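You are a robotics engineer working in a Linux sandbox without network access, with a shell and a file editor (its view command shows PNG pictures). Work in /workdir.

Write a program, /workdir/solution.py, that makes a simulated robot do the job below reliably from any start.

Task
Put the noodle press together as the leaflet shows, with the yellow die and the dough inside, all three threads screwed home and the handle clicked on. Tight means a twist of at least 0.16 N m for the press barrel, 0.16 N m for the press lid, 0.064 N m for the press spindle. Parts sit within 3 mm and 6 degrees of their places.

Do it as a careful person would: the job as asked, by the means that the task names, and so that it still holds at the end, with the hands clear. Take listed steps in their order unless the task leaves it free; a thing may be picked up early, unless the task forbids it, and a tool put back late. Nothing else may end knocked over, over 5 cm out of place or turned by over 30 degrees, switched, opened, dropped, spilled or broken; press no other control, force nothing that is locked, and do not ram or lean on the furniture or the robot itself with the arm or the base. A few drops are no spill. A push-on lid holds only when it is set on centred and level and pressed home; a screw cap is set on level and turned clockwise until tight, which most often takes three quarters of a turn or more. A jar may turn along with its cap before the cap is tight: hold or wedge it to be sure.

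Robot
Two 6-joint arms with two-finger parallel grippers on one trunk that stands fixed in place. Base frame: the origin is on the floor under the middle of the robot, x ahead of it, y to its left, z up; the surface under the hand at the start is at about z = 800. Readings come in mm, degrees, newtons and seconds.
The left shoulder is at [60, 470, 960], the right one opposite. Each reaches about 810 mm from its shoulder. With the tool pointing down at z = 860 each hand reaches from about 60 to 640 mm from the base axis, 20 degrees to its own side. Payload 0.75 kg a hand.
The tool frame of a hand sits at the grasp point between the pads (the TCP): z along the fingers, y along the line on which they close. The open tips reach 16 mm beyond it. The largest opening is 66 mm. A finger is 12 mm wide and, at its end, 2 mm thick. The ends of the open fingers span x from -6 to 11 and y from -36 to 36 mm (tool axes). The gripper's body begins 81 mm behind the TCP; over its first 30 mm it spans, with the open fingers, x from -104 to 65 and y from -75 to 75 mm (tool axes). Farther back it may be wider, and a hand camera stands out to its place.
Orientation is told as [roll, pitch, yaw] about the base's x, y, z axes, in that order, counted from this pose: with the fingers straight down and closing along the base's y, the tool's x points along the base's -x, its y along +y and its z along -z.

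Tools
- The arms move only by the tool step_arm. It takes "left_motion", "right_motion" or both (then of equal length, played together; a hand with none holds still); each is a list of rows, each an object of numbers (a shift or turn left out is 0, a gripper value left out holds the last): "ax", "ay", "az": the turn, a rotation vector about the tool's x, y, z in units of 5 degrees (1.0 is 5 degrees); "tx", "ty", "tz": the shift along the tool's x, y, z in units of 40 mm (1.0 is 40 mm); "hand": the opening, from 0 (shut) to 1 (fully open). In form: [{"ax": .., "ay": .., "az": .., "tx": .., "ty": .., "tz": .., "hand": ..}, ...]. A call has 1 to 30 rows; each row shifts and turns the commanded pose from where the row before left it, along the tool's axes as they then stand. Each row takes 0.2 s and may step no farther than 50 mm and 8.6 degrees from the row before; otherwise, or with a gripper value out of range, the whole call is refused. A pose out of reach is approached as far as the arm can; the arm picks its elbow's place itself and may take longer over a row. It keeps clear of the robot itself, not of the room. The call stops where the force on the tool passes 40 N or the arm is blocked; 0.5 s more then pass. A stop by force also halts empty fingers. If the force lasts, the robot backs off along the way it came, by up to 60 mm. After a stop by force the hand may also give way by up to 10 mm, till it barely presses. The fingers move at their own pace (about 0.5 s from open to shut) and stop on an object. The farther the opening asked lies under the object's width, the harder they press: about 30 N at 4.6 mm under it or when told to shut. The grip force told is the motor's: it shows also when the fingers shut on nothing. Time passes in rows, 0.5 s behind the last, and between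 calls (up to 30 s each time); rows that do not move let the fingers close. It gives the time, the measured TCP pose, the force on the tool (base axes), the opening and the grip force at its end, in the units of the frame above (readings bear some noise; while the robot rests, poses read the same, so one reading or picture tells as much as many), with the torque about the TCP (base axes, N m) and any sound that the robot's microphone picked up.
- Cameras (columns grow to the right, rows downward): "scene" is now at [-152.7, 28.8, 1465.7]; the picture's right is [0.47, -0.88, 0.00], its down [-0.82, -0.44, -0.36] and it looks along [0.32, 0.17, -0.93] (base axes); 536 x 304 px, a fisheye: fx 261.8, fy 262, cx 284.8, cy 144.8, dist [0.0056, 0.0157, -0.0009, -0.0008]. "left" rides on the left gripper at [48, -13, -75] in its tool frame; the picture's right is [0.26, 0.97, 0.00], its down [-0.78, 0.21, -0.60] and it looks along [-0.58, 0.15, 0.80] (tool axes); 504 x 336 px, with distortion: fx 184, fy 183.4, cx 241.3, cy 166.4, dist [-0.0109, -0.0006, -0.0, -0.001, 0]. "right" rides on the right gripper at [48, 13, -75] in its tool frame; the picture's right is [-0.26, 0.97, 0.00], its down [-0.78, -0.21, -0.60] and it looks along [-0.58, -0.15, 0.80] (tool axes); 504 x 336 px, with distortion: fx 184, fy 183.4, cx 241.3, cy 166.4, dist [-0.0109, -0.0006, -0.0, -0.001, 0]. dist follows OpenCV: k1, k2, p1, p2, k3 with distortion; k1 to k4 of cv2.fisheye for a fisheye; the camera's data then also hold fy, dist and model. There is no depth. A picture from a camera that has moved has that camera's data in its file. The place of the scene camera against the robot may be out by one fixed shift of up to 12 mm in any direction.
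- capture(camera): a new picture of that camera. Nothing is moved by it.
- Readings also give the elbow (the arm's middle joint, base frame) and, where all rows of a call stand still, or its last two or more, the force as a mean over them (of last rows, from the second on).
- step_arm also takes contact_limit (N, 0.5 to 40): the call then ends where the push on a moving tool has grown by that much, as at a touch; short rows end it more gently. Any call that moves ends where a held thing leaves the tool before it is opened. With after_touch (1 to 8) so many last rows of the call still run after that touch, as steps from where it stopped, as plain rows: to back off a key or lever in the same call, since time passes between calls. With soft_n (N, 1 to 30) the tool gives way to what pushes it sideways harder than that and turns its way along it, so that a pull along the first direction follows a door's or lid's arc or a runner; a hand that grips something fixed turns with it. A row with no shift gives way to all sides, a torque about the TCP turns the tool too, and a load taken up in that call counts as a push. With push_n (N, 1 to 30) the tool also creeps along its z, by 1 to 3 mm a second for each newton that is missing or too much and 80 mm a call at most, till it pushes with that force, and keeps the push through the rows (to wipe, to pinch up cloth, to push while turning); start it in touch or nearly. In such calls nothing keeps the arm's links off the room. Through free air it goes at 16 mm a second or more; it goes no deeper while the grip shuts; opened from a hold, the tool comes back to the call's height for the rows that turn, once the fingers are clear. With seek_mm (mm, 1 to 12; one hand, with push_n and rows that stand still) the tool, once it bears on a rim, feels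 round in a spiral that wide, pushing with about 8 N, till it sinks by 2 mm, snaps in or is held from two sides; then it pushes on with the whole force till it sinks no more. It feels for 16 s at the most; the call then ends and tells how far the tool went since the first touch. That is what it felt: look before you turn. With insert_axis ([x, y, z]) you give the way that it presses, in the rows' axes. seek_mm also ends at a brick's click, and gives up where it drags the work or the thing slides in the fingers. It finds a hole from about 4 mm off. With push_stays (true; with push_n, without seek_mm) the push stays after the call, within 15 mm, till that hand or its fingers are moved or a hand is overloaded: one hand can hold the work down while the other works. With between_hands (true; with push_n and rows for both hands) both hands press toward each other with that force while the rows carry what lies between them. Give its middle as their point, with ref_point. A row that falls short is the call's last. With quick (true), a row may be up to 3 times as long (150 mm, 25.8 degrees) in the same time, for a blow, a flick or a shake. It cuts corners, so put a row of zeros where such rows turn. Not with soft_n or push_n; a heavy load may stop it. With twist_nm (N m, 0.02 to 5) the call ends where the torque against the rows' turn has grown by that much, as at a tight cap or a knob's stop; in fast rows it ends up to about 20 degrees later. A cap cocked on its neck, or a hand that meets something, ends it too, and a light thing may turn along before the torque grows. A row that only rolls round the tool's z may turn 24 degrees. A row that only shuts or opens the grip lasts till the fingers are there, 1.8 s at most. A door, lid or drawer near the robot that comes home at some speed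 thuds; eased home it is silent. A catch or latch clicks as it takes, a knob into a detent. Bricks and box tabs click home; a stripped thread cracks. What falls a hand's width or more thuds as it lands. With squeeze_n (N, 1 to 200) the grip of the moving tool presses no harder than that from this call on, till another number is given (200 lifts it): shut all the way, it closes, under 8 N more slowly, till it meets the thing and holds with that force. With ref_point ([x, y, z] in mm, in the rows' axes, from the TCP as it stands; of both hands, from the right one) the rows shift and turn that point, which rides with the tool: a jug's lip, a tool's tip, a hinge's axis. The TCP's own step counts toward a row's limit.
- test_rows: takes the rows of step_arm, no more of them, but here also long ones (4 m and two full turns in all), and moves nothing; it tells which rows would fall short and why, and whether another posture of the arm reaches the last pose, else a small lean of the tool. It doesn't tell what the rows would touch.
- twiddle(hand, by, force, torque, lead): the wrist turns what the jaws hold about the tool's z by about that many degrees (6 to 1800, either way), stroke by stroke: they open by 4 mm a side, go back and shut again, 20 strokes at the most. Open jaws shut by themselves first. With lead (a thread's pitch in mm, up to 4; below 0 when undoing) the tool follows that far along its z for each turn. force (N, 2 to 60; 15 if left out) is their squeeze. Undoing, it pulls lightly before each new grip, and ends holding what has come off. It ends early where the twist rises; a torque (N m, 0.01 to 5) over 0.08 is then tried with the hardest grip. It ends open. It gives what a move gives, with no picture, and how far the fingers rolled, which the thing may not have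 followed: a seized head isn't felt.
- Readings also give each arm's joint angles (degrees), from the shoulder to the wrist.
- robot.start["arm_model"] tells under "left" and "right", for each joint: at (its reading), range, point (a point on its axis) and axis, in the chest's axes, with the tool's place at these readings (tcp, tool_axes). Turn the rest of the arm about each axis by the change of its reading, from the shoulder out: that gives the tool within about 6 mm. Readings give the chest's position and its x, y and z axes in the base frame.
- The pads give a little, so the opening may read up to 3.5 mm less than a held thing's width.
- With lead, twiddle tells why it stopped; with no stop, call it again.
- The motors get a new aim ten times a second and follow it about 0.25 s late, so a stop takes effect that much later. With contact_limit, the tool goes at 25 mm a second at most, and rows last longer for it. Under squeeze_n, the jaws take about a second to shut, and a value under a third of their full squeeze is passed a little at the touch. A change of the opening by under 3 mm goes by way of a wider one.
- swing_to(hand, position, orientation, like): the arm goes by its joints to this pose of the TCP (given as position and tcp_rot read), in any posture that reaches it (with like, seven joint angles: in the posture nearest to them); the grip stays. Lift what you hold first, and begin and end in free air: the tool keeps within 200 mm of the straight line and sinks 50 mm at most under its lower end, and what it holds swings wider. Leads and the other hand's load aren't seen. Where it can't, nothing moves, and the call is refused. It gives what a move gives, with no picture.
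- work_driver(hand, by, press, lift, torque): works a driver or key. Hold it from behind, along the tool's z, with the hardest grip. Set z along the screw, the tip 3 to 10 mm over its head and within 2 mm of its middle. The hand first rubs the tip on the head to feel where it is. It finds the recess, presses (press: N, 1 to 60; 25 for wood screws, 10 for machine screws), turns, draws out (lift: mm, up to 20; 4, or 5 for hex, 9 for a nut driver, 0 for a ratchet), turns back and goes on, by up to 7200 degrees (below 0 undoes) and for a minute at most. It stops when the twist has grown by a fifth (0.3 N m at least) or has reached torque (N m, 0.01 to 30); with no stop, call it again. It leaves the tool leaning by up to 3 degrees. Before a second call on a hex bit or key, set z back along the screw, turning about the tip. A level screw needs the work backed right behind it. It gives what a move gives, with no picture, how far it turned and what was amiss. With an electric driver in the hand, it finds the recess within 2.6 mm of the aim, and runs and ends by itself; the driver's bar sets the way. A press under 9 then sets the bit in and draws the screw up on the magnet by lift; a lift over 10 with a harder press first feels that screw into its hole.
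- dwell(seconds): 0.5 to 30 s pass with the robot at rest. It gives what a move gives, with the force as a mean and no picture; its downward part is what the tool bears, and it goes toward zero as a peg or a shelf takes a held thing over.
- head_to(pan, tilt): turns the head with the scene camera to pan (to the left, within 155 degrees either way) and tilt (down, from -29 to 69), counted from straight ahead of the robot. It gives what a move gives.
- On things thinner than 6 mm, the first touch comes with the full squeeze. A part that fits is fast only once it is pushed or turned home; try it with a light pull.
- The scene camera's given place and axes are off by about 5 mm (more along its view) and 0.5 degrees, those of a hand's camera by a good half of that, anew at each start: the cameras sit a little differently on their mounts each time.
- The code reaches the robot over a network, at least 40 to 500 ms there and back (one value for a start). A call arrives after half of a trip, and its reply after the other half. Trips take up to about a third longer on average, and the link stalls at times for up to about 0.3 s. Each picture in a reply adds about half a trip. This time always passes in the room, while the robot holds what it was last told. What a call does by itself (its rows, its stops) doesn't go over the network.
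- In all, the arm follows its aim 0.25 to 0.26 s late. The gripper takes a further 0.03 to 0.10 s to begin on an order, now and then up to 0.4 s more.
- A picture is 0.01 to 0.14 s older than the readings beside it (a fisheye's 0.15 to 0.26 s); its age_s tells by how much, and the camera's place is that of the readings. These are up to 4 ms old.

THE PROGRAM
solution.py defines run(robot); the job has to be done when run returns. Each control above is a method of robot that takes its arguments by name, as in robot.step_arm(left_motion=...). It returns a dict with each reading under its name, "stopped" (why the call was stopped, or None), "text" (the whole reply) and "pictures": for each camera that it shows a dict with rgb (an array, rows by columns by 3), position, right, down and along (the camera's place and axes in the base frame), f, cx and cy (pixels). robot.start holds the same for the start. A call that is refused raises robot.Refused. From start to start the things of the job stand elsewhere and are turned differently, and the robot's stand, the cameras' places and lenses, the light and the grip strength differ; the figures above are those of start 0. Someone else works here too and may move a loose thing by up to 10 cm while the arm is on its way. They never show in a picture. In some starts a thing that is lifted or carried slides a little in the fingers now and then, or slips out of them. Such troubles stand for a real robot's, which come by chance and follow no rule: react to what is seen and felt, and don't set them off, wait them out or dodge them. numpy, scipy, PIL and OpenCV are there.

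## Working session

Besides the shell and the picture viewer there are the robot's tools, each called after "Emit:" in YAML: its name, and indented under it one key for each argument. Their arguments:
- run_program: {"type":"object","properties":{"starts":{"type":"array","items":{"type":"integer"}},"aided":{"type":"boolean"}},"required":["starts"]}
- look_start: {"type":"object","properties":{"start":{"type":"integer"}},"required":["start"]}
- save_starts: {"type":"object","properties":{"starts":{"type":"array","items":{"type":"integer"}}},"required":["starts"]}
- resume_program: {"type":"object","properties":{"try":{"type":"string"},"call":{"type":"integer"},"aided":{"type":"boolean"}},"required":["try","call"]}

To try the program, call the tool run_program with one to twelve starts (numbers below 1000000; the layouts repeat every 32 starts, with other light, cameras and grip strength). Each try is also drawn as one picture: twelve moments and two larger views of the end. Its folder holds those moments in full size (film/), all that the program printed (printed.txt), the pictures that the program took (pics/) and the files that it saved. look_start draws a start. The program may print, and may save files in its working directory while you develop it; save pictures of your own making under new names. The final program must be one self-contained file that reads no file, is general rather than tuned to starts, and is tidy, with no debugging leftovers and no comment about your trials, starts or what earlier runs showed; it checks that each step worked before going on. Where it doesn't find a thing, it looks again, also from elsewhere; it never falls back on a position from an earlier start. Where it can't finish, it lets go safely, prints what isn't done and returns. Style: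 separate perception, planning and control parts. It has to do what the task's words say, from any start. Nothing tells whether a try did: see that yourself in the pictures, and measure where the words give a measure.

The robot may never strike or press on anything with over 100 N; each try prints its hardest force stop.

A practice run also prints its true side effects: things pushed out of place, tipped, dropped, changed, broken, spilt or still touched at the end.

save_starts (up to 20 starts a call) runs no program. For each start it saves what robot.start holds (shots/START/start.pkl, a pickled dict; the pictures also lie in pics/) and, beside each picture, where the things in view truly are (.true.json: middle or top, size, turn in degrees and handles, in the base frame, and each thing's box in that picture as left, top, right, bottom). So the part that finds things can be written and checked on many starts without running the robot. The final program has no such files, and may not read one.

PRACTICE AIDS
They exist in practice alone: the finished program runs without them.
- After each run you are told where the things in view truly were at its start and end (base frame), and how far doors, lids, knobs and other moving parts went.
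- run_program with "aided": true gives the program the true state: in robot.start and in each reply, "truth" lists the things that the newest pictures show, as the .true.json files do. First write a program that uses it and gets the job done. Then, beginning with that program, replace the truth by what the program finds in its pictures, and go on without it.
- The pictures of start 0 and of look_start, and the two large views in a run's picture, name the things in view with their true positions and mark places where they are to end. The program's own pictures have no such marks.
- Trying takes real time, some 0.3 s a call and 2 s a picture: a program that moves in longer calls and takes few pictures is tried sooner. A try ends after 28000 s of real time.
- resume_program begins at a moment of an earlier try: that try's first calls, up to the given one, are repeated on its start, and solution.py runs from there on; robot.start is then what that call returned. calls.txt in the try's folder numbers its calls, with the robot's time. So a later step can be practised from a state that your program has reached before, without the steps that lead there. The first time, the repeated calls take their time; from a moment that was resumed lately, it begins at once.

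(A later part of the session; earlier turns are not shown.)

```bash
cd /workdir; ls; wc -l src/*.py dev/*.py; cat src/a_geometry.py src/b_models.py
```

```text
dev
pics
runs
shots
solution.py
src
start0
   280 src/a_geometry.py
   203 src/b_models.py
   474 src/c_vision.py
   133 src/d_scene.py
   333 src/e_planning.py
   149 src/f_control.py
    32 dev/cal0.py
    20 dev/col0.py
    16 dev/crop.py
    17 dev/data.py
    17 dev/det0.py
    32 dev/det1.py
    22 dev/det2.py
    87 dev/dl.py
    29 dev/fing.py
    38 dev/fing2.py
    75 dev/fit0.py
    40 dev/fitshape.py
    31 dev/geo0.py
    49 dev/geo1.py
   178 dev/lib.py
    25 dev/map0.py
    18 dev/mont.py
    18 dev/show.py
    15 dev/t1.py
    11 dev/t2.py
    13 dev/t3.py
    14 dev/tab.py
    20 dev/v0.py
  2389 total
"""Puts the noodle press together: die, barrel, dough, piston, lid, spindle, handle.

The file has five parts: geometry, models of the things, perception, planning and control,
followed by the job itself. Lengths are in mm, angles in degrees, poses are 4 x 4 matrices.
"""
from copy import copy
from dataclasses import dataclass, field
from functools import cached_property, lru_cache
from itertools import product

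import cv2
import numpy as np
from scipy.optimize import least_squares
from scipy.spatial import ConvexHull
from scipy.spatial.transform import Rotation

# ======================================================================================
# Geometry
# ======================================================================================

X, Y, Z = np.eye(3)


def unit(v):
    v = np.asarray(v, float)
    return v / np.maximum(np.linalg.norm(v, axis=-1, keepdims=True), 1e-12)


def norm(v):
    return float(np.linalg.norm(v))


def ramp(values, low, high):
    return np.clip((values - low) / (high - low), 0, 1)


def rot(vector):
    """Rotation matrix of a rotation vector."""
    return cv2.Rodrigues(np.radians(np.asarray(vector, float)))[0]


def rotvec(matrix):
    return Rotation.from_matrix(matrix[:3, :3]).as_rotvec(degrees=True)


def pose(position=(0, 0, 0), rotation=None):
    out = np.eye(4)
    out[:3, 3] = position
    if rotation is not None:
        out[:3, :3] = rotation[:3, :3]
    return out


def shift(x=0.0, y=0.0, z=0.0):
    return pose((x, y, z))


def turn(axis, angle):
    return pose(rotation=rot(np.asarray(axis, float) * angle))


def inv(t):
    return pose(-t[:3, :3].T @ t[:3, 3], t[:3, :3].T)


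def apply(t, points):
    return np.asarray(points, float) @ t[:3, :3].T + t[:3, 3]


def nudge(t, step):
    """The pose moved by a shift and a rotation vector, both in its own axes."""
    return t @ pose(step[:3], rot(step[3:]))


def offset(a, b):
    """The step that nudges pose a into pose b."""
    d = inv(a) @ b
    return np.concatenate([d[:3, 3], rotvec(d)])


def angle_between(a, b):
    return float(np.degrees(np.arctan2(norm(np.cross(a, b)), np.dot(a, b))))


def swing(a, b):
    """The shortest rotation that takes direction a to direction b."""
    axis = np.cross(a, b)
    if norm(axis) < 1e-9:
        axis = np.cross(a, X if abs(a[0]) < 0.9 else Y)
    return rot(unit(axis) * angle_between(a, b))


def heading(v):
    return float(np.degrees(np.arctan2(v[1], v[0])))


def wrap(angle, period=360.0):
    return (angle + period / 2) % period - period / 2


def tilt(t):
    return angle_between(t[:3, 2], Z)


def about(point, rotation):
    """The motion that turns about a point."""
    return pose(point, rotation) @ pose(-np.asarray(point))


class Solid:
    """A convex prism along its own z: a cylinder (with a bore and rounded rims, if any) or an extruded polygon."""

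    def __init__(self, colour, z0, z1, radius=0.0, bore=0.0, polygon=None, frame=None, ribs=False, fillet=0.0):
        self.colour, self.z0, self.z1, self.radius, self.bore, self.fillet = colour, z0, z1, radius, bore, fillet
        self.frame = np.eye(4) if frame is None else frame
        self.to_own = inv(self.frame)
        self.ribs = ribs
        self.polygon = None if polygon is None else np.array(polygon, float)
        if polygon is not None:
            self.sides = np.roll(self.polygon, -1, 0) - self.polygon
            self.normals = unit(self.sides[:, ::-1] * [1, -1])
            self.levels = (self.normals * self.polygon).sum(1)

    @cached_property
    def ball(self):
        """The middle and the radius of a sphere round the solid."""
        across = self.radius or np.linalg.norm(self.polygon, axis=1).max()
        return apply(self.frame, Z * (self.z0 + self.z1) / 2), np.hypot(across, (self.z1 - self.z0) / 2)

    def _loop(self, spacing, radius):
        """Points round the cross-section, and the outward normals there."""
        if self.polygon is None:
            count = max(10, int(2 * np.pi * radius / spacing))
            angles = np.arange(count) * 2 * np.pi / count
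            normals = np.column_stack([np.cos(angles), np.sin(angles)])
            return normals * radius, normals
        lengths = np.linalg.norm(self.sides, axis=1)
        ends = np.cumsum(lengths)
        along = np.arange(spacing / 2, ends[-1], spacing)
        side = np.searchsorted(ends, along)
        share = 1 - (ends[side] - along) / lengths[side]
        return self.polygon[side] + self.sides[side] * share[:, None], self.normals[side]

    def edges(self, eye, spacing):
        """Edge samples as seen from the eye: points, tangents, ways off the solid, and shifts due to rounding."""
        eye = apply(self.to_own, eye)
        found = []
        for radius, side in ((self.radius, 1), (self.bore, -1))[:2 if self.bore else 1]:
            xy, normals = self._loop(spacing, radius)
            flat = np.zeros(len(xy))
            tangents = np.column_stack([-normals[:, 1], normals[:, 0], flat])
            for z, up in ((self.z0, -1), (self.z1, 1)):
                points = np.column_stack([xy, flat + z])
                outward = np.column_stack([side * normals, flat + (up if side > 0 else 0)])
                rounding = np.zeros_like(points)
                if self.fillet and side > 0:
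                    across = unit(np.cross(tangents, points - eye))
                    share = (across * outward).sum(1, keepdims=True)
                    rounding = self.fillet * (np.where(np.abs(share) > 1, across * np.sign(share), unit(outward)) - outward)
                found.append((points, tangents, outward, rounding))
        if self.polygon is not None:
            corners = self.polygon if self.ribs else []
            outward = unit(self.normals + np.roll(self.normals, 1, 0))
        elif norm(eye[:2]) > self.radius:
            spread = np.arccos(self.radius / norm(eye[:2]))
            angles = np.arctan2(eye[1], eye[0]) + np.array([spread, -spread])
            outward = np.column_stack([np.cos(angles), np.sin(angles)])
            corners = outward * self.radius
        else:
            corners = outward = []
        length = self.z1 - self.z0 - 2 * self.fillet
        count = max(1, int(length / spacing))
        ladder = np.outer(self.z0 + self.fillet + (np.arange(count) + 0.5) * length / count, Z)
        for corner, out in zip(corners, outward):
            found.append((ladder + [*corner, 0], 0 * ladder + Z, 0 * ladder + [*out, 0], 0 * ladder))
        points, *directions = (np.concatenate(column) for column in zip(*found))
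        return apply(self.frame, points), *(direction @ self.frame[:3, :3].T for direction in directions)

    def entry(self, eye, points, margin=0.0):
        """Where the rays from the eye through the points enter (1 is at the point; inf is a miss)."""
        eye = apply(self.to_own, eye)
        rays = apply(self.to_own, points) - eye
        normals, levels = np.array([Z, -Z]), np.array([self.z1, -self.z0])
        if self.polygon is not None:
            normals = np.vstack([normals, np.c_[self.normals, np.zeros(len(self.normals))]])
            levels = np.concatenate([levels, self.levels])
        slope = rays @ normals.T
        slope[np.abs(slope) < 1e-9] = 1e-9
        cross = (levels + margin - normals @ eye) / slope
        near = np.maximum(np.where(slope < 0, cross, 0).max(1), 0)
        far = np.where(slope > 0, cross, np.inf).min(1)
        if self.polygon is None:
            a = np.maximum((rays[:, :2] ** 2).sum(1), 1e-9)
            middle = -(rays[:, :2] @ eye[:2]) / a
            square = middle ** 2 - (eye[:2] @ eye[:2] - (self.radius + margin) ** 2) / a
            half = np.sqrt(np.maximum(square, 0))
            near = np.maximum(near, middle - half)
            far = np.where(square > 0, np.minimum(far, middle + half), -1)
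        return np.where(near < far, near, np.inf)

    def distance(self, points):
        """Signed distance of the points from the solid (exact enough near it)."""
        own = apply(self.to_own, points)
        if self.polygon is None:
            radial = np.hypot(own[:, 0], own[:, 1])
            across = np.maximum(radial - self.radius, self.bore - radial if self.bore else -np.inf)
        else:
            across = (own[:, :2] @ self.normals.T - self.levels).max(1)
        along = np.maximum(own[:, 2] - self.z1, self.z0 - own[:, 2])
        return np.where((across > 0) & (along > 0), np.hypot(across, along), np.maximum(across, along))

    def skin(self, spacing):
        """Points on the side faces and the ends."""
        xy, _ = self._loop(spacing, self.radius)
        middle = xy.mean(0)
        heights = np.linspace(self.z0, self.z1, max(2, int((self.z1 - self.z0) / spacing) + 1))
        layers = [np.c_[xy, np.full(len(xy), z)] for z in heights]
        layers += [np.c_[(xy[::2] + middle) / 2, np.full(len(xy[::2]), z)] for z in (self.z0, self.z1)]
        return apply(self.frame, np.vstack(layers))

    def moved(self, t):
        return Solid(self.colour, self.z0, self.z1, self.radius, self.bore, self.polygon, t @ self.frame, self.ribs,
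                     self.fillet)


class Hull:
    """The convex hull of some points."""

    def __init__(self, corners):
        self.corners = np.array(corners, float)
        hull = ConvexHull(self.corners)
        self.faces = hull.simplices
        self.planes = np.unique(hull.equations.round(5), axis=0)

    @property
    def ball(self):
        middle = self.corners.mean(0)
        return middle, np.linalg.norm(self.corners - middle, axis=1).max()

    def entry(self, eye, points, margin=0.0):
        slope = (points - eye) @ self.planes[:, :3].T
        slope[np.abs(slope) < 1e-9] = 1e-9
        cross = (margin - self.planes @ np.r_[eye, 1]) / slope
        near = np.where(slope < 0, cross, 0).max(1).clip(0)
        return np.where(near < np.where(slope > 0, cross, np.inf).min(1), near, np.inf)

    def distance(self, points):
        return (points @ self.planes[:, :3].T + self.planes[:, 3]).max(1)

    def skin(self, spacing):
        points = [self.corners]
        for face in self.corners[self.faces]:
            count = int(np.ceil(np.linalg.norm(face - np.roll(face, 1, 0), axis=1).max() / spacing))
            shares = [(i, j, count - i - j) for i in range(count + 1) for j in range(count + 1 - i)]
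            points.append(np.array(shares) / count @ face)
        points = np.vstack(points)
        return points[np.sort(np.unique(np.round(points / spacing), axis=0, return_index=True)[1])]

    def moved(self, t):
        other = copy(self)
        other.corners, other.planes = apply(t, self.corners), self.planes @ inv(t)
        return other


def box(x0, x1, y0, y1, z0, z1):
    return Hull([(x, y, z) for x in (x0, x1) for y in (y0, y1) for z in (z0, z1)])


def placed(solids, t):
    return [solid.moved(t) for solid in solids]


def rectangle(x0, x1, y0, y1):
    return [(x0, y0), (x1, y0), (x1, y1), (x0, y1)]


def rounded_rectangle(half_x, half_y, corner):
    return [((half_x - corner) * sx + corner * np.cos(a), (half_y - corner) * sy + corner * np.sin(a))
            for k, (sx, sy) in enumerate([(1, 1), (-1, 1), (-1, -1), (1, -1)])
            for a in np.radians(90 * k + np.array([0, 30, 60, 90]))]


# ======================================================================================
# Models of the things and of the robot
# ======================================================================================

COUNTER = 800.0
BOARD = 10.0        # the thickness of the boards
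DOWN = pose(rotation=np.diag([-1.0, 1.0, -1.0]))
PINCH = shift(1, 0, 11)     # where the fingertips bear, in the tool's frame
SIDEWAYS = pose(rotation=np.array([Y, Z, X]).T)
LEG = [(-72, 0), (72, 0), (72, 8), (30, 62), (-30, 62), (-72, 8)]


@dataclass(frozen=True, eq=False)
class Grip:
    """A way to hold a part: the tool's pose in the part's frame, and the width between the fingers."""
    tool: np.ndarray
    width: float
    cost: float


def grips(height, width, leans, rise=0.0, frame=np.eye(4), cost=0.0):
    """Grips across the axis at a height, the tool leaning from the axis; a leaning one sits higher by rise."""
    return [Grip(frame @ shift(z=height + rise * ramp(abs(lean), 0, 45)) @ turn(Y, -lean) @ DOWN @ inv(PINCH), width,
                 cost + abs(lean) / 90 + 0.4 * (lean < 0)) for lean in leans]


@dataclass(frozen=True, eq=False)
class Part:
    """A thing on the counter. It stands on z = 0; a part of the press has its axis along z, the way it goes in."""
    name: str
    solids: list
    sure: float             # the score from which a fit to the pictures is believed
    tilts: tuple = (0,)     # at which it may come to rest
    turns: float = 0.0      # the range of turns about its axis that look different
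    grips: list = ()        # the first is the plain one from above

    @cached_property
    def skin(self):
        return np.vstack([solid.skin(max(7, solid.ball[1] / 8)) for solid in self.solids])

    @cached_property
    def height(self):
        return self.skin[:, 2].max()

    def middle(self, where):
        return apply(where, Z * self.height / 2)

    def lowest(self, where):
        return apply(where, self.skin)[:, 2].min()

    def resting(self, tilted, bearing=0.0):
        """The pose in which it rests on z = 0 with its middle over the origin."""
        where = turn(Z, bearing) @ turn(X, tilted) @ shift(z=-self.height / 2)
        return shift(z=-self.lowest(where)) @ where

    @cached_property
    def postures(self):
        """Resting poses, close enough together to find any other from."""
        radius = np.linalg.norm(self.skin - Z * self.height / 2, axis=1).max()
        found = []
        for angle in self.tilts:
            span = 360 if angle % 180 else self.turns
            count = np.radians(span) * radius / 9 * (1 if self.turns else np.sin(np.radians(angle)))
            bearings = np.linspace(-span / 2, span / 2, max(1, round(count)), endpoint=False)
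            found += [self.resting(angle, bearing) for bearing in bearings]
        return found


LEANS = (0, 15, 30, 40, 50, 60, -15, -30, -45)
STEEP = (75, 90, -60, -90)
BACKWARDS = (125, 140, -135)

STAND = Part("stand", [Solid("red", 62, 70, polygon=rounded_rectangle(85, 40, 12)),
                       Solid("red", 69.6, 83.6, polygon=LEG, frame=SIDEWAYS, ribs=True),
                       Solid("red", -83.6, -69.6, polygon=LEG, frame=SIDEWAYS, ribs=True),
                       Solid("steel", 70, 82, 21.7, bore=16.1)],
             0.5, turns=180, grips=grips(79.5, 43.4, (0, 15, 30), rise=3))
DIE = Part("die", [Solid("yellow", 0, 6.5, 15), Solid("yellow", 6.5, 16, 22, fillet=0.4)],
           0.55, (0, 24, 90, 156, 180), grips=grips(14.5, 44, LEANS) + grips(12, 44, STEEP + BACKWARDS))
BARREL = Part("barrel", [Solid("steel", 0, 88.5, 25.6, bore=22.7), Solid("steel", 88.5, 100, 25.6, bore=22.7)],
              0.5, (0, 12, 90), grips=grips(78, 51.2, LEANS + STEEP, rise=-14))
DOUGH = Part("dough", [Solid("beige", 0, 49.5, 20.5, fillet=3)],
             0.45, (0, 22, 48, 70, 90), grips=grips(43, 41, LEANS + STEEP, rise=-4))
PISTON = Part("piston", [Solid("black", 0, 11, 22, fillet=0.5), Solid("black", 11, 23, 11, fillet=0.5)],
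              0.4, (0, 21, 90, 138, 180),
              grips=grips(20, 22, LEANS, rise=2.5) + grips(7, 44, STEEP + BACKWARDS + (45, -45), cost=1))
LID = Part("lid", [Solid("red", 0, 17.5, 29.6), Solid("red", 17.5, 31.5, 13, bore=6.3)],
           0.45, (0, 15, 90, 140, 180),
           grips=grips(26, 26, LEANS, rise=3) + grips(10, 59.2, STEEP + BACKWARDS + (45, -45), cost=1))
SPINDLE = Part("spindle", [Solid("steel", 0, 62, 5.7), Solid("steel", 62, 78, 13), Solid("steel", 78, 92, 4.7)],
               0.36, (0, 84), grips=grips(69, 26, LEANS + STEEP, rise=1.5))
HANDLE = Part("handle", [Solid("black", 0, 32, 12, fillet=0.5),
                         Solid("brown", -56.5, 56.5, 8, frame=shift(z=23.5) @ SIDEWAYS, fillet=3.5)],
              0.38, (0, 90, 180), turns=180,
              grips=grips(20, 24, LEANS + BACKWARDS, rise=2) + [
                  grip for roll, flip in product((-90, 90), (0, 180))
                  for grip in grips(2, 16, (0, 30), frame=shift(26, 0, 23.5) @ turn(X, roll) @ turn(Z, flip), cost=1.5)])
PARTS = (DIE, LID, HANDLE, BARREL, DOUGH, PISTON, SPINDLE)      # the plainest to see first

LEAFLET = Part("leaflet", [Solid("white", -210, 210, polygon=face, frame=turn(Z, -90) @ SIDEWAYS, ribs=True)
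                           for face in (rectangle(-96, 96, 0, 1), [(-96, 0), (-95, 0), (39, 265), (38, 265)])],
               0.4, turns=30)
HOLDER = Part("holder", [Solid("white", 0, 30, 12, bore=6)], 0.3)


@dataclass(frozen=True)
class Step:
    """A step of the leaflet. Levels are those of the part's foot over the counter."""
    part: Part
    rim: float              # where it may first touch the press
    rest: float             # where it rests once it is set on
    home: float             # where it ends
    leeway: float           # by how much it may be higher than rest and still count as set on
    twist: float = 0.0      # N m, for a thread
    pitch: float = 0.0


STEPS = (Step(DIE, 82, 76, 76, 2.5),
         Step(BARREL, 92, 79, 70, 4, twist=0.22, pitch=3),
         Step(DOUGH, 170, 92, 92, 60),
         Step(PISTON, 170, 142, 142, 17),
         Step(LID, 170, 167, 158, 1.8, twist=0.22, pitch=3),
         Step(SPINDLE, 189.5, 184, 166, 3, twist=0.1, pitch=4),
         Step(HANDLE, 258, 248, 244, 5))

MAX_OPENING = 66.0

# One finger in the tool's frame, with y counted from its inner face, and the rest of the gripper.
FINGER = [Hull([(8, 0.3, 17.5), (-2, 0.1, 17), (8, 2.3, 16), (-2, 2.3, 16), (17, 24, -30), (18, 4, -30),
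                (-26, 6.5, -50), (-22, 22, -50), (17, 30, -50), (18, 6, -50)]),
          Hull([(17, 4, -30), (17, 24, -30), (25, 5, -39), (25, 25, -39), (29, 6, -47), (29, 26, -47),
                (29, 6, -56), (29, 26, -56), (24, 8, -80), (24, 30, -80), (-25, 6.5, -50), (-22, 26, -50),
                (-18, 10, -80), (-18, 30, -80)])]
PALM = [box(-32, 30, -75, 75, -115, -78), box(-108, -32, -24, 24, -148, -90), box(30, 68, -28, 28, -115, -70),
        box(-30, 45, -35, 35, -215, -115)]
# The three edges of a finger that its camera sees against the room.
FINGER_EDGES = [((6.0, 0.4, 17.5), (0.1, 0.2, 17.0), 6), ((-3.4, 0.5, 12.8), (-18.7, 4.7, -30.0), 24),
                ((8.6, 1.9, 14.9), (12.4, 12.5, -6.1), 16)]
TRUNK = box(-300, 125, -560, 560, 700, 900)
MIRROR = np.diag([1.0, -1.0, 1.0, 1.0])


def fingers(opening):
    one = placed(FINGER, shift(y=max(opening, 0) / 2))
    return one + placed(one, MIRROR)


class Arm:
    """Kinematics of one arm as its motors tell them."""

    def __init__(self, side, start):
        model = start["arm_model"][side]
        points = np.array(model["point"]) + start["chest position"]
        self.shoulder, elbow, wrist = points[1], points[3], points[5]
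        self.upper, self.fore = norm(elbow - self.shoulder), norm(wrist - elbow)
        self.hand = norm(np.array(model["tcp"]) + start["chest position"] - wrist)
        self.mirror = np.sign(model["axis"][0][2])
        forward = rot(Z * self.mirror * model["at"][0])[:, 0]
        upper = elbow - self.shoulder
        self.crank = np.degrees(np.arctan2(upper @ forward, upper[2])) - model["at"][1]
        self.low, self.high = np.delete(np.array(model["range"]), 2, axis=0).T

    def links(self, q):
        """The elbow, the wrist and the tool's pose."""
        base = rot(Z * self.mirror * q[0])
        elbow = self.shoulder + base @ rot(Y * (q[1] + self.crank))[:, 2] * self.upper
        fore = base @ rot(Y * (q[1] + q[2]))
        wrist = elbow + fore[:, 2] * self.fore
        tool = fore @ rot(Z * self.mirror * q[3]) @ rot(Y * q[4]) @ rot(Z * self.mirror * q[5])
        return elbow, wrist, pose(wrist + tool[:, 2] * self.hand, tool)

    def forward(self, q):
        return self.links(q)[2]

    def inverse(self, tool):
        """Joint angles with the elbow up and the forearm least rolled; None beyond the arm's length."""
        wrist = tool[:3, 3] - tool[:3, 2] * self.hand - self.shoulder
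        span = norm(wrist)
        if not 120 < span < self.upper + self.fore - 0.5:
            return None
        base = heading(wrist)
        raised = np.degrees(np.arccos((self.upper ** 2 + span ** 2 - self.fore ** 2) / (2 * self.upper * span)))
        bent = np.degrees(np.arccos((span ** 2 - self.upper ** 2 - self.fore ** 2) / (2 * self.upper * self.fore)))
        shoulder, elbow = angle_between(wrist, Z) - raised - self.crank, bent + self.crank
        rest = (rot(Z * base) @ rot(Y * (shoulder + elbow))).T @ tool[:3, :3]
        roll, pitch, spin = heading(rest[:, 2]), angle_between(rest[:, 2], Z), heading([-rest[2, 0], rest[2, 1]])
        if abs(roll) > 90 and pitch < 60:
            roll, pitch, spin = wrap(roll + 180), -pitch, wrap(spin + 180)
        return np.array([self.mirror * base, shoulder, elbow, self.mirror * roll, pitch, self.mirror * spin])

    def room(self, q):
        """How far the joints are from their ends and the elbow from being stretched."""
        return min((q - self.low).min(), (self.high - q).min(), q[2] - self.crank - 12)

    def loads(self, q):
        """Rough torques of the arm's weight on the shoulder and the elbow (N m)."""
        elbow, wrist, tool = self.links(q)
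        ahead = rot(Z * self.mirror * q[0])[:, 0]
        masses = np.array([0.8, 0.8, 0.9]) * 9.81e-3
        levers = np.array([(self.shoulder + elbow) / 2, (elbow + wrist) / 2, wrist + 80 * tool[:3, 2]]) @ ahead
        return np.array([masses @ (levers - self.shoulder @ ahead), masses[1:] @ (levers[1:] - elbow @ ahead)])
```

```bash
cd /workdir; cat src/c_vision.py
```

```text
# ======================================================================================
# Perception: pictures and fitting models to them
# ======================================================================================

BORDER = 70
COMPASS = np.array([(np.cos(angle), np.sin(angle)) for angle in np.arange(12) * np.pi / 6])
SKEWS = [np.radians(np.cross(axis, np.eye(3))) for axis in (X, Y, Z)]


def blur(image, sigma):
    return cv2.GaussianBlur(image, (0, 0), sigma)


def sample(image, uv):
    """Bilinear values of an image at an array of pixel positions."""
    grid = np.ascontiguousarray(uv, np.float32).reshape(uv.shape[0], -1, 2)
    values = cv2.remap(image, grid, None, cv2.INTER_LINEAR, borderMode=cv2.BORDER_REPLICATE)
    return values.reshape(uv.shape[:-1] + image.shape[2:])


def told_pose(picture):
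    """The camera's pose as the robot tells it."""
    u, _, v = np.linalg.svd(np.array([picture["right"], picture["down"], picture["along"]]).T)
    return pose(picture["position"], u @ v)


class View:
    """A picture, the best estimate of its camera's pose, and the things that stand in front of the scene."""

    def __init__(self, picture, camera, screens=()):
        self.rgb = picture["rgb"]
        self.size = np.array(self.rgb.shape[1::-1])
        self.focal = np.array([picture["f"], picture.get("fy", picture["f"])])
        self.centre = np.array([picture["cx"], picture["cy"]])
        self.dist = np.array(picture["dist"], float)
        self.fisheye = picture["model"] == "fisheye"
        self.camera = camera
        self.screens = list(screens)

    @property
    def eye(self):
        return self.camera[:3, 3]

    def move(self, camera):
        """Corrects the camera's pose; what rides with the camera goes along."""
        self.screens = placed(self.screens, camera @ inv(self.camera))
        self.camera = camera

    def project(self, points):
        """Pixel positions of points in the base frame."""
        own = (np.asarray(points, float) - self.eye) @ self.camera[:3, :3]
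        k = self.dist
        if self.fisheye:
            across = np.maximum(np.hypot(own[..., 0], own[..., 1]), 1e-9)
            angle = np.arctan2(across, own[..., 2])
            bent = angle * np.polyval([k[3], k[2], k[1], k[0], 1], angle ** 2)
            return own[..., :2] * (bent / across)[..., None] * self.focal + self.centre
        x, y = np.moveaxis(np.clip(own[..., :2] / np.maximum(own[..., 2:], 1.0), -3, 3), -1, 0)
        square = x * x + y * y
        gain = 1 + square * (k[0] + square * (k[1] + square * k[4]))
        return np.stack([x * gain + 2 * k[2] * x * y + k[3] * (square + 2 * x * x),
                         y * gain + k[2] * (square + 2 * y * y) + 2 * k[3] * x * y], -1) * self.focal + self.centre

    def rays(self, uv):
        """Directions in the base frame along which the pixels look."""
        flat = (np.asarray(uv, float) - self.centre) / self.focal
        radius = np.maximum(np.linalg.norm(flat, axis=-1, keepdims=True), 1e-9)
        straight = radius
        for _ in range(4):
            straight = radius / (1 + self.dist[0] * straight ** 2 + self.dist[1] * straight ** 4)
        angle = straight if self.fisheye else np.arctan(straight)
        return np.concatenate([flat / radius * np.sin(angle), np.cos(angle)], -1) @ self.camera[:3, :3].T

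    def on_level(self, uv, height):
        rays = self.rays(uv)
        return self.eye + rays * (height - self.eye[2]) / np.minimum(rays[..., 2:], -1e-3)

    def shows(self, points, screens=()):
        """Which of the points are in the picture and not hidden."""
        uv = self.project(points)
        seen = ((points - self.eye) @ self.camera[:3, 2] > 15) & ((uv > 3) & (uv < self.size - 4)).all(1)
        for solid in self.screens + list(screens):
            seen &= solid.entry(self.eye, points, 0.8) > 1
        return seen

    @cached_property
    def lab(self):
        return blur(cv2.cvtColor(self.rgb.astype(np.float32) / 255, cv2.COLOR_RGB2Lab), 0.7)

    @cached_property
    def colours(self):
        """For each colour of the models, how well each pixel matches it. Most of a picture is grey."""
        red, green, blue = np.moveaxis(np.log(blur(self.rgb.astype(np.float32), 0.8) + 2), 2, 0)
        redness, warmth, light = red - green, (red + green) / 2 - blue, np.exp((red + green + blue) / 3)
        redness, warmth, light = redness - np.median(redness), warmth - np.median(warmth), light / np.percentile(light, 97)
        grey = ramp(np.hypot(redness, 0.8 * (warmth + 0.04)), 0.25, 0.1)
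        return {"yellow": ramp(warmth - 1.8 * np.abs(redness), 0.02, 0.25) * ramp(warmth, 0.25, 0.45) * ramp(redness, 0, 0.08),
                "red": ramp(redness, 0.25, 0.55) * ramp(warmth / np.maximum(redness, 0.1), 1.1, 0.8),
                "brown": ramp(redness, 0.12, 0.25) * ramp(redness, 0.9, 0.65) * ramp(warmth / np.maximum(redness, 0.1), 0.4, 0.65)
                * ramp(warmth / np.maximum(redness, 0.1), 2.0, 1.4),
                "beige": ramp(warmth + redness, 0.07, 0.15) * ramp(warmth + redness, 0.6, 0.4) * ramp(light, 0.2, 0.35),
                "white": ramp(np.hypot(redness, 0.8 * warmth), 0.35, 0.2) * ramp(light, 0.2, 0.4),
                "black": grey * (0.3 + 0.7 * ramp(light, 0.55, 0.3)) * ramp(warmth, 0.12, 0.02),
                "steel": (0.4 + 0.6 * grey) * (0.4 + 0.6 * ramp(light, 0.95, 0.75)) * (0.5 + 0.5 * ramp(light, 0.12, 0.25))}

    @cached_property
    def grain(self):
        return edge_directions(self.lab, 2.0)

    def covered(self, solids):
        """A mask of the pixels that those convex solids cover."""
        mask = np.zeros(self.rgb.shape[:2], np.float32)
        for solid in solids:
            points = solid.skin(12)
            points = points[(points - self.eye) @ self.camera[:3, 2] > 3]
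            if len(points) > 2:
                cv2.fillConvexPoly(mask, cv2.convexHull(self.project(points).round().astype(np.int32)), 1.0)
        return mask


def edge_directions(lab, faint):
    """Per pixel the cosine and sine of twice the edge normal's angle, scaled down where the edge is faint."""
    dx, dy = (cv2.Scharr(lab, cv2.CV_32F, *order) / 16 for order in ((1, 0), (0, 1)))
    xx, yy, xy = (blur((a * b).sum(2), 0.7) for a, b in ((dx, dx), (dy, dy), (dx, dy)))
    return np.stack([xx - yy, 2 * xy], -1) / (xx + yy + faint ** 2)[..., None]


def doubled(normals):
    return np.column_stack([normals[:, 0] ** 2 - normals[:, 1] ** 2, 2 * normals[:, 0] * normals[:, 1]])


@dataclass
class Outline:
    """Visible edge samples of a shape in a view."""
    points: np.ndarray      # in the shape's own frame
    uv: np.ndarray
    normals: np.ndarray     # in the picture, leading off the solid
    inside: np.ndarray      # index of the solid seen on the inner side
    outside: np.ndarray     # and on the outer side; -1 is the background
    share: float            # how much of the outline is in sight

    def __len__(self):
        return len(self.uv)

    @property
    def weights(self):
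        """Edges against the background count most, edges within the shape may well not show."""
        return np.where(self.outside < 0, 1.0, 0.4)


def outline(view, solids, where, screens=(), pixels=3.0, whole=False):
    """The shape's edges; with whole, also those that are hidden by other things or out of the picture."""
    eye = apply(inv(where), view.eye)
    spacing = pixels * max(norm(eye - solids[0].ball[0]), 70) / view.focal[0]
    edges = [np.concatenate(column) for column in zip(*(solid.edges(eye, spacing) for solid in solids))]
    facing = np.min([solid.entry(eye, edges[0], -0.15) for solid in solids], 0) > 0.999
    seen = facing if whole else facing & view.shows(apply(where, edges[0]), screens)
    points, tangents, outward, rounding = (column[seen] for column in edges)
    across = unit(np.cross(tangents, points - eye))
    across *= np.where((across * outward).sum(1) < 0, -1, 1)[:, None]
    across *= 0.7 * np.linalg.norm(points - eye, axis=1)[:, None] / view.focal[0]
    entries = np.array([solid.entry(eye, np.vstack([points - across, points + across])) for solid in solids])
    hit = np.where(np.isfinite(entries.min(0)), entries.argmin(0), -1)
    points = points + rounding
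    uv, along, off = view.project(apply(where, np.array([points, points + 0.1 * tangents, points + across])))
    normals = unit((along - uv)[:, ::-1] * [1, -1])
    normals *= np.where(((off - uv) * normals).sum(1) < 0, -1, 1)[:, None]
    return Outline(points, uv, normals, hit[:len(points)], hit[len(points):], seen.sum() / max(facing.sum(), 1))


def find_edges(view, uv, normals, sigma):
    """For each sample, the distance along its normal to the likeliest edge, and the faith in that edge."""
    steps = np.arange(-1, 1.001, 1 / np.ceil(max(7, 5 * sigma + 2))) * np.ceil(max(7, 5 * sigma + 2)) / 2
    profiles = sample(view.lab, uv[:, None] + normals[:, None] * steps[:, None])
    slope = np.linalg.norm(profiles[:, 2:] - profiles[:, :-2], axis=2)
    before, here, after = slope[:, :-2], slope[:, 1:-1], slope[:, 2:]
    peak = (here >= before) & (here > after)
    place = steps[2:-2] + peak * 0.25 * (before - after) / np.minimum(before - 2 * here + after, -1e-6)
    weight = peak * here ** 2.5 / (here ** 2 + 2.5 ** 2) * np.exp(-0.5 * (place / sigma) ** 2)
    total = weight.sum(1)
    return (weight * place).sum(1) / (total + 1e-9), total / (total + 0.5)


@dataclass
class Fit:
    pose: np.ndarray
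    score: float = 0.0      # how well the edges and the colours agree with the pictures, up to 1
    share: float = 0.0      # how much of the shape is in sight
    evidence: float = 0.0   # the length of the edges that were found, less those that were not
    information: np.ndarray = field(default_factory=lambda: np.zeros((6, 6)))

    @property
    def merit(self):
        """For choosing between postures at one place."""
        return self.score * self.evidence


def agreement(view, solids, line):
    """How well a picture shows an outline (edges that run its way, the right colours inside): score and evidence."""
    across = np.array([(sample(view.grain, line.uv + line.normals * step) * doubled(line.normals)).sum(1)
                       for step in (-0.6, 0, 0.6)]).max(0)
    colour = np.zeros(len(line))
    for index, solid in enumerate(solids):
        colour += (line.inside == index) * sample(view.colours[solid.colour], line.uv - 2.2 * line.normals)
    tint = np.sqrt(colour.sum() / max((line.inside >= 0).sum(), 1))
    sides = (line.normals @ COMPASS.T > 0.85) & (line.outside < 0)[:, None]
    weakest = np.min((across @ sides + 0.6) / (sides.sum(0) + 1.5))
    closed = 0.6 + 0.4 * ramp(weakest, 0.0, 0.4)
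    return max(np.average(across, weights=line.weights), 0) * tint * closed, (across - 0.3).sum() * tint


def refine(views, solids, guess, spread=(30, 30, 30, 8, 8, 8), sigmas=(4, 3, 2, 1.5, 1, 1, 0.8), screens=(), slack=0.0):
    """Moves a shape till its edges lie on those in the views.

    spread tells how far the guess may be off, slack how far the other cameras may be off against the last.
    """
    prior = np.diag(1 / np.square(np.concatenate([spread, np.full(3 * len(views) - 3, max(slack, 1e-3))])))
    where, shifts = guess, np.zeros((len(views), 3))
    information, lines = 0 * prior, []
    for sigma in sigmas:
        lines = [(k, view, outline(view, solids, where @ pose(shifts[k]), screens)) for k, view in enumerate(views)]
        lines = [(k, view, line) for k, view, line in lines if len(line) >= 8]
        if not lines:
            return Fit(guess)
        for _ in range(2):
            information, pull = 0 * prior, np.zeros(len(prior))
            for k, view, line in lines:
                moves = [0 * line.points + axis for axis in (X, Y, Z)] + [line.points @ skew for skew in SKEWS]
                moved = view.project(apply(where, line.points + shifts[k] + 0.01 * np.array(moves + [0 * line.points])))
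                line.uv = moved[-1]
                pixels = 0.8 + (sigma - 0.8) * np.clip(view.focal[0] / norm(apply(where, solids[0].ball[0]) - view.eye), 0.4, 2)
                error, faith = find_edges(view, line.uv, line.normals, pixels)
                jacobian = np.zeros((len(line), len(prior) + 3))
                jacobian[:, :6] = ((moved[:-1] - line.uv) * line.normals).sum(2).T / 0.01
                jacobian[:, 6 + 3 * k:9 + 3 * k] = jacobian[:, :3]
                jacobian = jacobian[:, :-3]
                weight = faith * np.where(line.inside == line.outside, 0.4, 1) / (1.5 * pixels) ** 2
                information += jacobian.T @ (jacobian * weight[:, None])
                pull += jacobian.T @ (weight * error)
            back = np.concatenate([offset(where, guess), -shifts[:-1].ravel()])
            step = np.linalg.solve(information + prior, pull + prior @ back)
            where = nudge(where, step[:6])
            shifts[:-1] += step[6:].reshape(-1, 3)
    shares = [line.share for _, _, line in lines]
    scores, evidence = np.array([agreement(view, solids, line) for _, view, line in lines]).T
    return Fit(where, np.average(scores, weights=shares), max(shares), evidence.sum(), information[:6, :6])


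def likelihood(where):
    """Things mostly stand the right way up."""
    return 1.0 - 0.08 * ramp(tilt(where), 35, 60) - 0.12 * ramp(tilt(where), 100, 130)


def search(view, part, centres, reach, screens=()):
    """Tries the part's postures at all places within reach of the centres; gives fits, the best first."""
    distance = np.median([norm(centre - view.eye) for centre in centres])
    scale = min(1.0, distance / view.focal[0] / 2.4)
    clear = 1 - view.covered(view.screens + list(screens))

    def shrunk(image):
        small = cv2.resize(image, None, fx=scale, fy=scale, interpolation=cv2.INTER_AREA)
        return cv2.copyMakeBorder(small, *[BORDER] * 4, cv2.BORDER_CONSTANT, value=0)

    def small(uv):
        return np.round((uv + 0.5) * scale - 0.5 + BORDER).astype(int)

    lab = cv2.resize(view.lab, None, fx=scale, fy=scale, interpolation=cv2.INTER_AREA)
    grain = cv2.copyMakeBorder(edge_directions(lab, 2.0), *[BORDER] * 4, cv2.BORDER_CONSTANT, value=0)
    maps = [grain @ np.float32(direction) * shrunk(clear) for direction in COMPASS]
    maps = np.array(maps + [shrunk(view.colours[solid.colour] * clear) for solid in part.solids])
    found = []
    for centre in centres:
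        corners = small(view.project(centre + reach * np.array([X + Y, X - Y, Y - X, -X - Y]) + Z * part.height / 3))
        low, high = np.maximum(corners.min(0), BORDER), np.minimum(corners.max(0), np.array(maps.shape[:0:-1]) - BORDER)
        if (high - low).min() < 2 or maps[12:, low[1] - 6:high[1] + 6, low[0] - 6:high[0] + 6].max((1, 2)).min() < 0.4:
            continue
        windows = np.lib.stride_tricks.sliding_window_view(maps, tuple(high - low)[::-1], axis=(1, 2))
        limit = np.array(windows.shape[2:0:-1]) - 1
        for posture in part.postures:
            where = pose(centre) @ posture
            line = outline(view, part.solids, where, pixels=2 / scale, whole=True)
            middle = view.project(part.middle(where))
            on, inner = (np.clip(small(uv) - small(middle) + low, 0, limit)
                         for uv in (line.uv, line.uv - line.normals * 1.3 / scale))
            bins = np.round(np.arctan2(line.normals[:, 1], line.normals[:, 0]) * 12 / np.pi).astype(int) % 12
            edges = np.tensordot(np.float32(line.weights / line.weights.sum()), windows[bins, on[:, 1], on[:, 0]], 1)
            votes = edges * windows[12 + line.inside[::2].clip(0), inner[::2, 1], inner[::2, 0]].mean(0)
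            peak = np.array(np.unravel_index(votes.argmax(), votes.shape)[::-1]) + low
            place = view.on_level(middle + (peak - small(middle)) / scale, part.middle(where)[2])
            found.append(Fit(pose(place - part.middle(where)) @ where, votes.max() * likelihood(where)))
    return sorted(found, key=lambda fit: -fit.score)


def distinct(part, fits, count, per_place):
    """The first fits that differ from each other, with no more than per_place at one place."""
    kept = []
    for fit in fits:
        near = [other for other in kept if norm(part.middle(other.pose) - part.middle(fit.pose)) < 22]
        if len(near) < per_place and all(angle_between(other.pose[:3, 2], fit.pose[:3, 2]) > 14 for other in near):
            kept.append(fit)
            if len(kept) == count:
                break
    return kept


def examine(part, views, centre, reach, screens=(), slack=1.5, guesses=()):
    """The best fit of the part near a place, in any posture, as judged by all the views."""
    found = [fit.pose for view in views[-2:] for fit in distinct(part, search(view, part, [centre], reach, screens), 4, 3)]
    fits = [refine(views, part.solids, where, (10, 10, 10, 12, 12, 12), (5, 3, 2, 1.5, 1, 0.8), screens, slack)
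            for where in found + list(guesses)]
    return max(fits, key=lambda fit: fit.merit * likelihood(fit.pose), default=Fit(pose(centre)))


def witnesses(part, where, views, screens, count=3):
    """The views that show a part best and from different sides, the best last."""
    middle, points = part.middle(where), apply(where, part.skin[::len(part.skin) // 20 + 1])
    costs = {view: abs(norm(view.eye - middle) - 220) / 150 + 6 * (1 - share)
             for view in views if (share := view.shows(points, screens).mean()) > 0.6}
    chosen = []
    while costs and len(chosen) < count:
        best = min(costs, key=costs.get)
        chosen.insert(0, best)
        costs = {view: cost + 2 * ramp(angle_between(view.eye - middle, best.eye - middle), 30, 0)
                 for view, cost in costs.items() if view is not best}
    return chosen


def thread_on_top(views, barrel, screens=()):
    """Above zero if the barrel's upper end shows the rings of the thread and its lower end the lengthwise knurl."""
    angles = np.arange(40) * np.pi / 20
    ring = np.column_stack([np.cos(angles), np.sin(angles)]) * BARREL.solids[0].radius
    vote = 0.0
    for view, (sign, heights) in product(views, ((1, range(87, 97)), (-1, range(4, 14)))):
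        points = apply(barrel, [(x, y, z) for x, y in ring for z in heights])
        outward = unit(np.repeat(ring, len(heights), 0)) @ barrel[:3, :2].T
        seen = view.shows(points, screens) & ((outward * unit(view.eye - points)).sum(1) > 0.5)
        if seen.sum() > 20:
            uv = view.project(points[seen])
            along = unit(view.project(points[seen] + 0.1 * barrel[:3, 2]) - uv)
            vote += sign * (sample(view.grain, uv) * doubled(along)).sum(1).mean()
    return vote


def fit_mount(shots, nominal):
    """How the camera sits on its mount, from (picture, opening) pairs: the step and its information."""
    prior = np.diag(1 / np.square(Calibration.ARM_SPREAD[8:]))
    views = [(View(picture, nominal), opening) for picture, opening in shots]
    points = np.vstack([np.linspace(a, b, count) for a, b, count in FINGER_EDGES])
    tangents = np.vstack([np.tile(unit(np.subtract(b, a)), (count, 1)) for a, b, count in FINGER_EDGES])
    step = np.zeros(6)
    for sigma in (6, 6, 5, 4, 4, 3, 3, 2, 2, 1.5, 1, 1, 0.8):
        information, pull = np.zeros((6, 6)), np.zeros(6)
        for view, opening in views:
            for side in ([1, 1, 1], [1, -1, 1]):
                edge = (points + Y * opening / 2) * side
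                moved = []
                for change in np.vstack([0.01 * np.eye(6), np.zeros(6)]):
                    view.camera = nudge(nominal, step + change)
                    moved.append(view.project(edge))
                uv = moved.pop()
                normals = unit((view.project(edge + 0.1 * tangents * side) - uv)[:, ::-1] * [1, -1])
                error, faith = find_edges(view, uv, normals, sigma)
                jacobian = ((np.array(moved) - uv) * normals).sum(2).T / 0.01
                weight = (faith / (1.5 * sigma)) ** 2
                information += jacobian.T @ (jacobian * weight[:, None])
                pull += jacobian.T @ (weight * error)
        step = step + np.linalg.solve(information + prior, pull - prior @ step)
    return step, information


def search_stand(view, solids, guess, reach):
    """Slides the stand's outline over the picture's red patches, up to reach pixels from the guess."""
    red = blur(ramp(view.lab[..., 1], 12, 22), 1.5)
    steps = np.arange(-reach, reach + 1, 2)
    slides = np.stack(np.meshgrid(steps, steps), -1).reshape(-1, 2)
    middle = apply(guess, 70 * Z)
    colours = np.array([solid.colour == "red" for solid in solids] + [False], float)
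    best = (-1.0, guess)
    for twist in (0, -4, 4):
        for nearer in (0, -0.06, 0.06):
            trial = pose((view.eye - middle) * nearer) @ guess @ turn(Z, twist)
            line = outline(view, solids, trial, pixels=6)
            sign = colours[line.inside] - colours[line.outside]
            if np.count_nonzero(sign) < 10:
                continue
            uv, normals = line.uv[sign != 0, None] + slides, line.normals[sign != 0, None]
            votes = ((sample(red, uv - 2 * normals) - sample(red, uv + 2 * normals)) * sign[sign != 0, None]).mean(0)
            if votes.max() > best[0]:
                towards = view.rays(view.project(middle) + slides[votes.argmax()])
                about_eye = pose(view.eye, swing(middle - view.eye, towards)) @ pose(-view.eye)
                best = (votes.max(), about_eye @ trial)
    return best[1]


class Calibration:
    """Learns where the hands and their cameras truly are, and where the stand is, from views of the stand.

    It is an iterated Kalman filter. Per arm it holds six joint offsets, the give of the shoulder and
    the elbow, and the camera's seat on its mount; for the stand it holds x, y and the turn.
    """
    ARM_MEAN = [0] * 6 + [0.1, 0.33] + [0] * 6
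    ARM_SPREAD = [1.5, 1.5, 1.5, 3, 3, 3, 0.08, 0.2, 1.8, 1.8, 4, 0.3, 0.3, 0.3]
    SLOTS = {"left": slice(0, 14), "right": slice(14, 28)}
    NOISE = np.diag(np.square([0.4, 0.4, 0.4, 0.25, 0.25, 0.2]))
    SOCKET = shift(z=80)

    def __init__(self, arms, mounts):
        self.arms, self.mounts = arms, mounts
        self.state = np.array(self.ARM_MEAN * 2 + [0] * 3, float)
        self.covariance = np.diag(np.square(self.ARM_SPREAD * 2 + [1] * 3))

    def errors(self, side, q, state=None):
        own = (self.state if state is None else state)[self.SLOTS[side]]
        return own[:6] + np.concatenate([[0], own[6:8] * self.arms[side].loads(q), [0, 0, 0]])

    def tool(self, side, q, state=None):
        return self.arms[side].forward(q + self.errors(side, q, state))

    def mount(self, side, state=None):
        return nudge(self.mounts[side], (self.state if state is None else state)[self.SLOTS[side]][8:])

    def camera(self, side, q, state=None):
        return self.tool(side, q, state) @ self.mount(side, state)

    def joints(self, side, tool):
        """The readings at which the tool is truly at that pose, or None."""
        true = self.arms[side].inverse(tool)
        return None if true is None else true - self.errors(side, true - self.errors(side, true))

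    def stand(self, state=None):
        x, y, yaw = (self.state if state is None else state)[28:]
        return pose((x, y, COUNTER), rot(Z * yaw))

    def set_mount(self, side, step, information):
        slots = np.arange(len(self.state))[self.SLOTS[side]][8:]
        self.state[slots] = step
        self.covariance[slots, :] = self.covariance[:, slots] = 0
        self.covariance[np.ix_(slots, slots)] = (np.linalg.inv(information + np.diag(1 / np.square(self.ARM_SPREAD[8:])))
                                                 + np.diag(np.square([0.3, 0.3, 0.5, 0, 0, 0])))

    def set_stand(self, where, spread, turned):
        self.state[28:] = [where[0, 3], where[1, 3], heading(where[:3, 0])]
        self.covariance[28:, :] = self.covariance[:, 28:] = 0
        self.loosen_stand(spread, turned)

    def loosen_arm(self, side, share):
        slots = np.arange(len(self.state))[self.SLOTS[side]][:8]
        self.covariance[slots, slots] += np.square(share * np.array(self.ARM_SPREAD[:8]))

    def loosen_stand(self, spread, turned):
        self.covariance[28:, 28:] += np.diag(np.square([spread, spread, turned]))

    def observe(self, side, q, seen, information):
        """Takes in the stand's pose as seen from a hand's camera; False if it does not agree with the rest."""
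        def miss(state):
            return offset(seen @ self.SOCKET, inv(self.camera(side, q, state)) @ self.stand(state) @ self.SOCKET)

        lever = np.eye(6)
        lever[0, 4], lever[1, 3] = np.radians(self.SOCKET[2, 3]), -np.radians(self.SOCKET[2, 3])
        noise = self.NOISE + lever @ np.linalg.inv(information + 1e-4 * np.eye(6)) @ lever.T
        state = self.state
        for _ in range(3):
            residual = miss(state)
            jacobian = np.array([miss(state + 0.01 * step) - residual for step in np.eye(len(state))]).T / 0.01
            innovation = -residual + jacobian @ (state - self.state)
            expected = np.linalg.inv(jacobian @ self.covariance @ jacobian.T + noise)
            gain = self.covariance @ jacobian.T @ expected
            state = self.state + gain @ innovation
        if innovation @ expected @ innovation > 40:
            return False
        self.state, self.covariance = state, self.covariance - gain @ jacobian @ self.covariance
        return True
```

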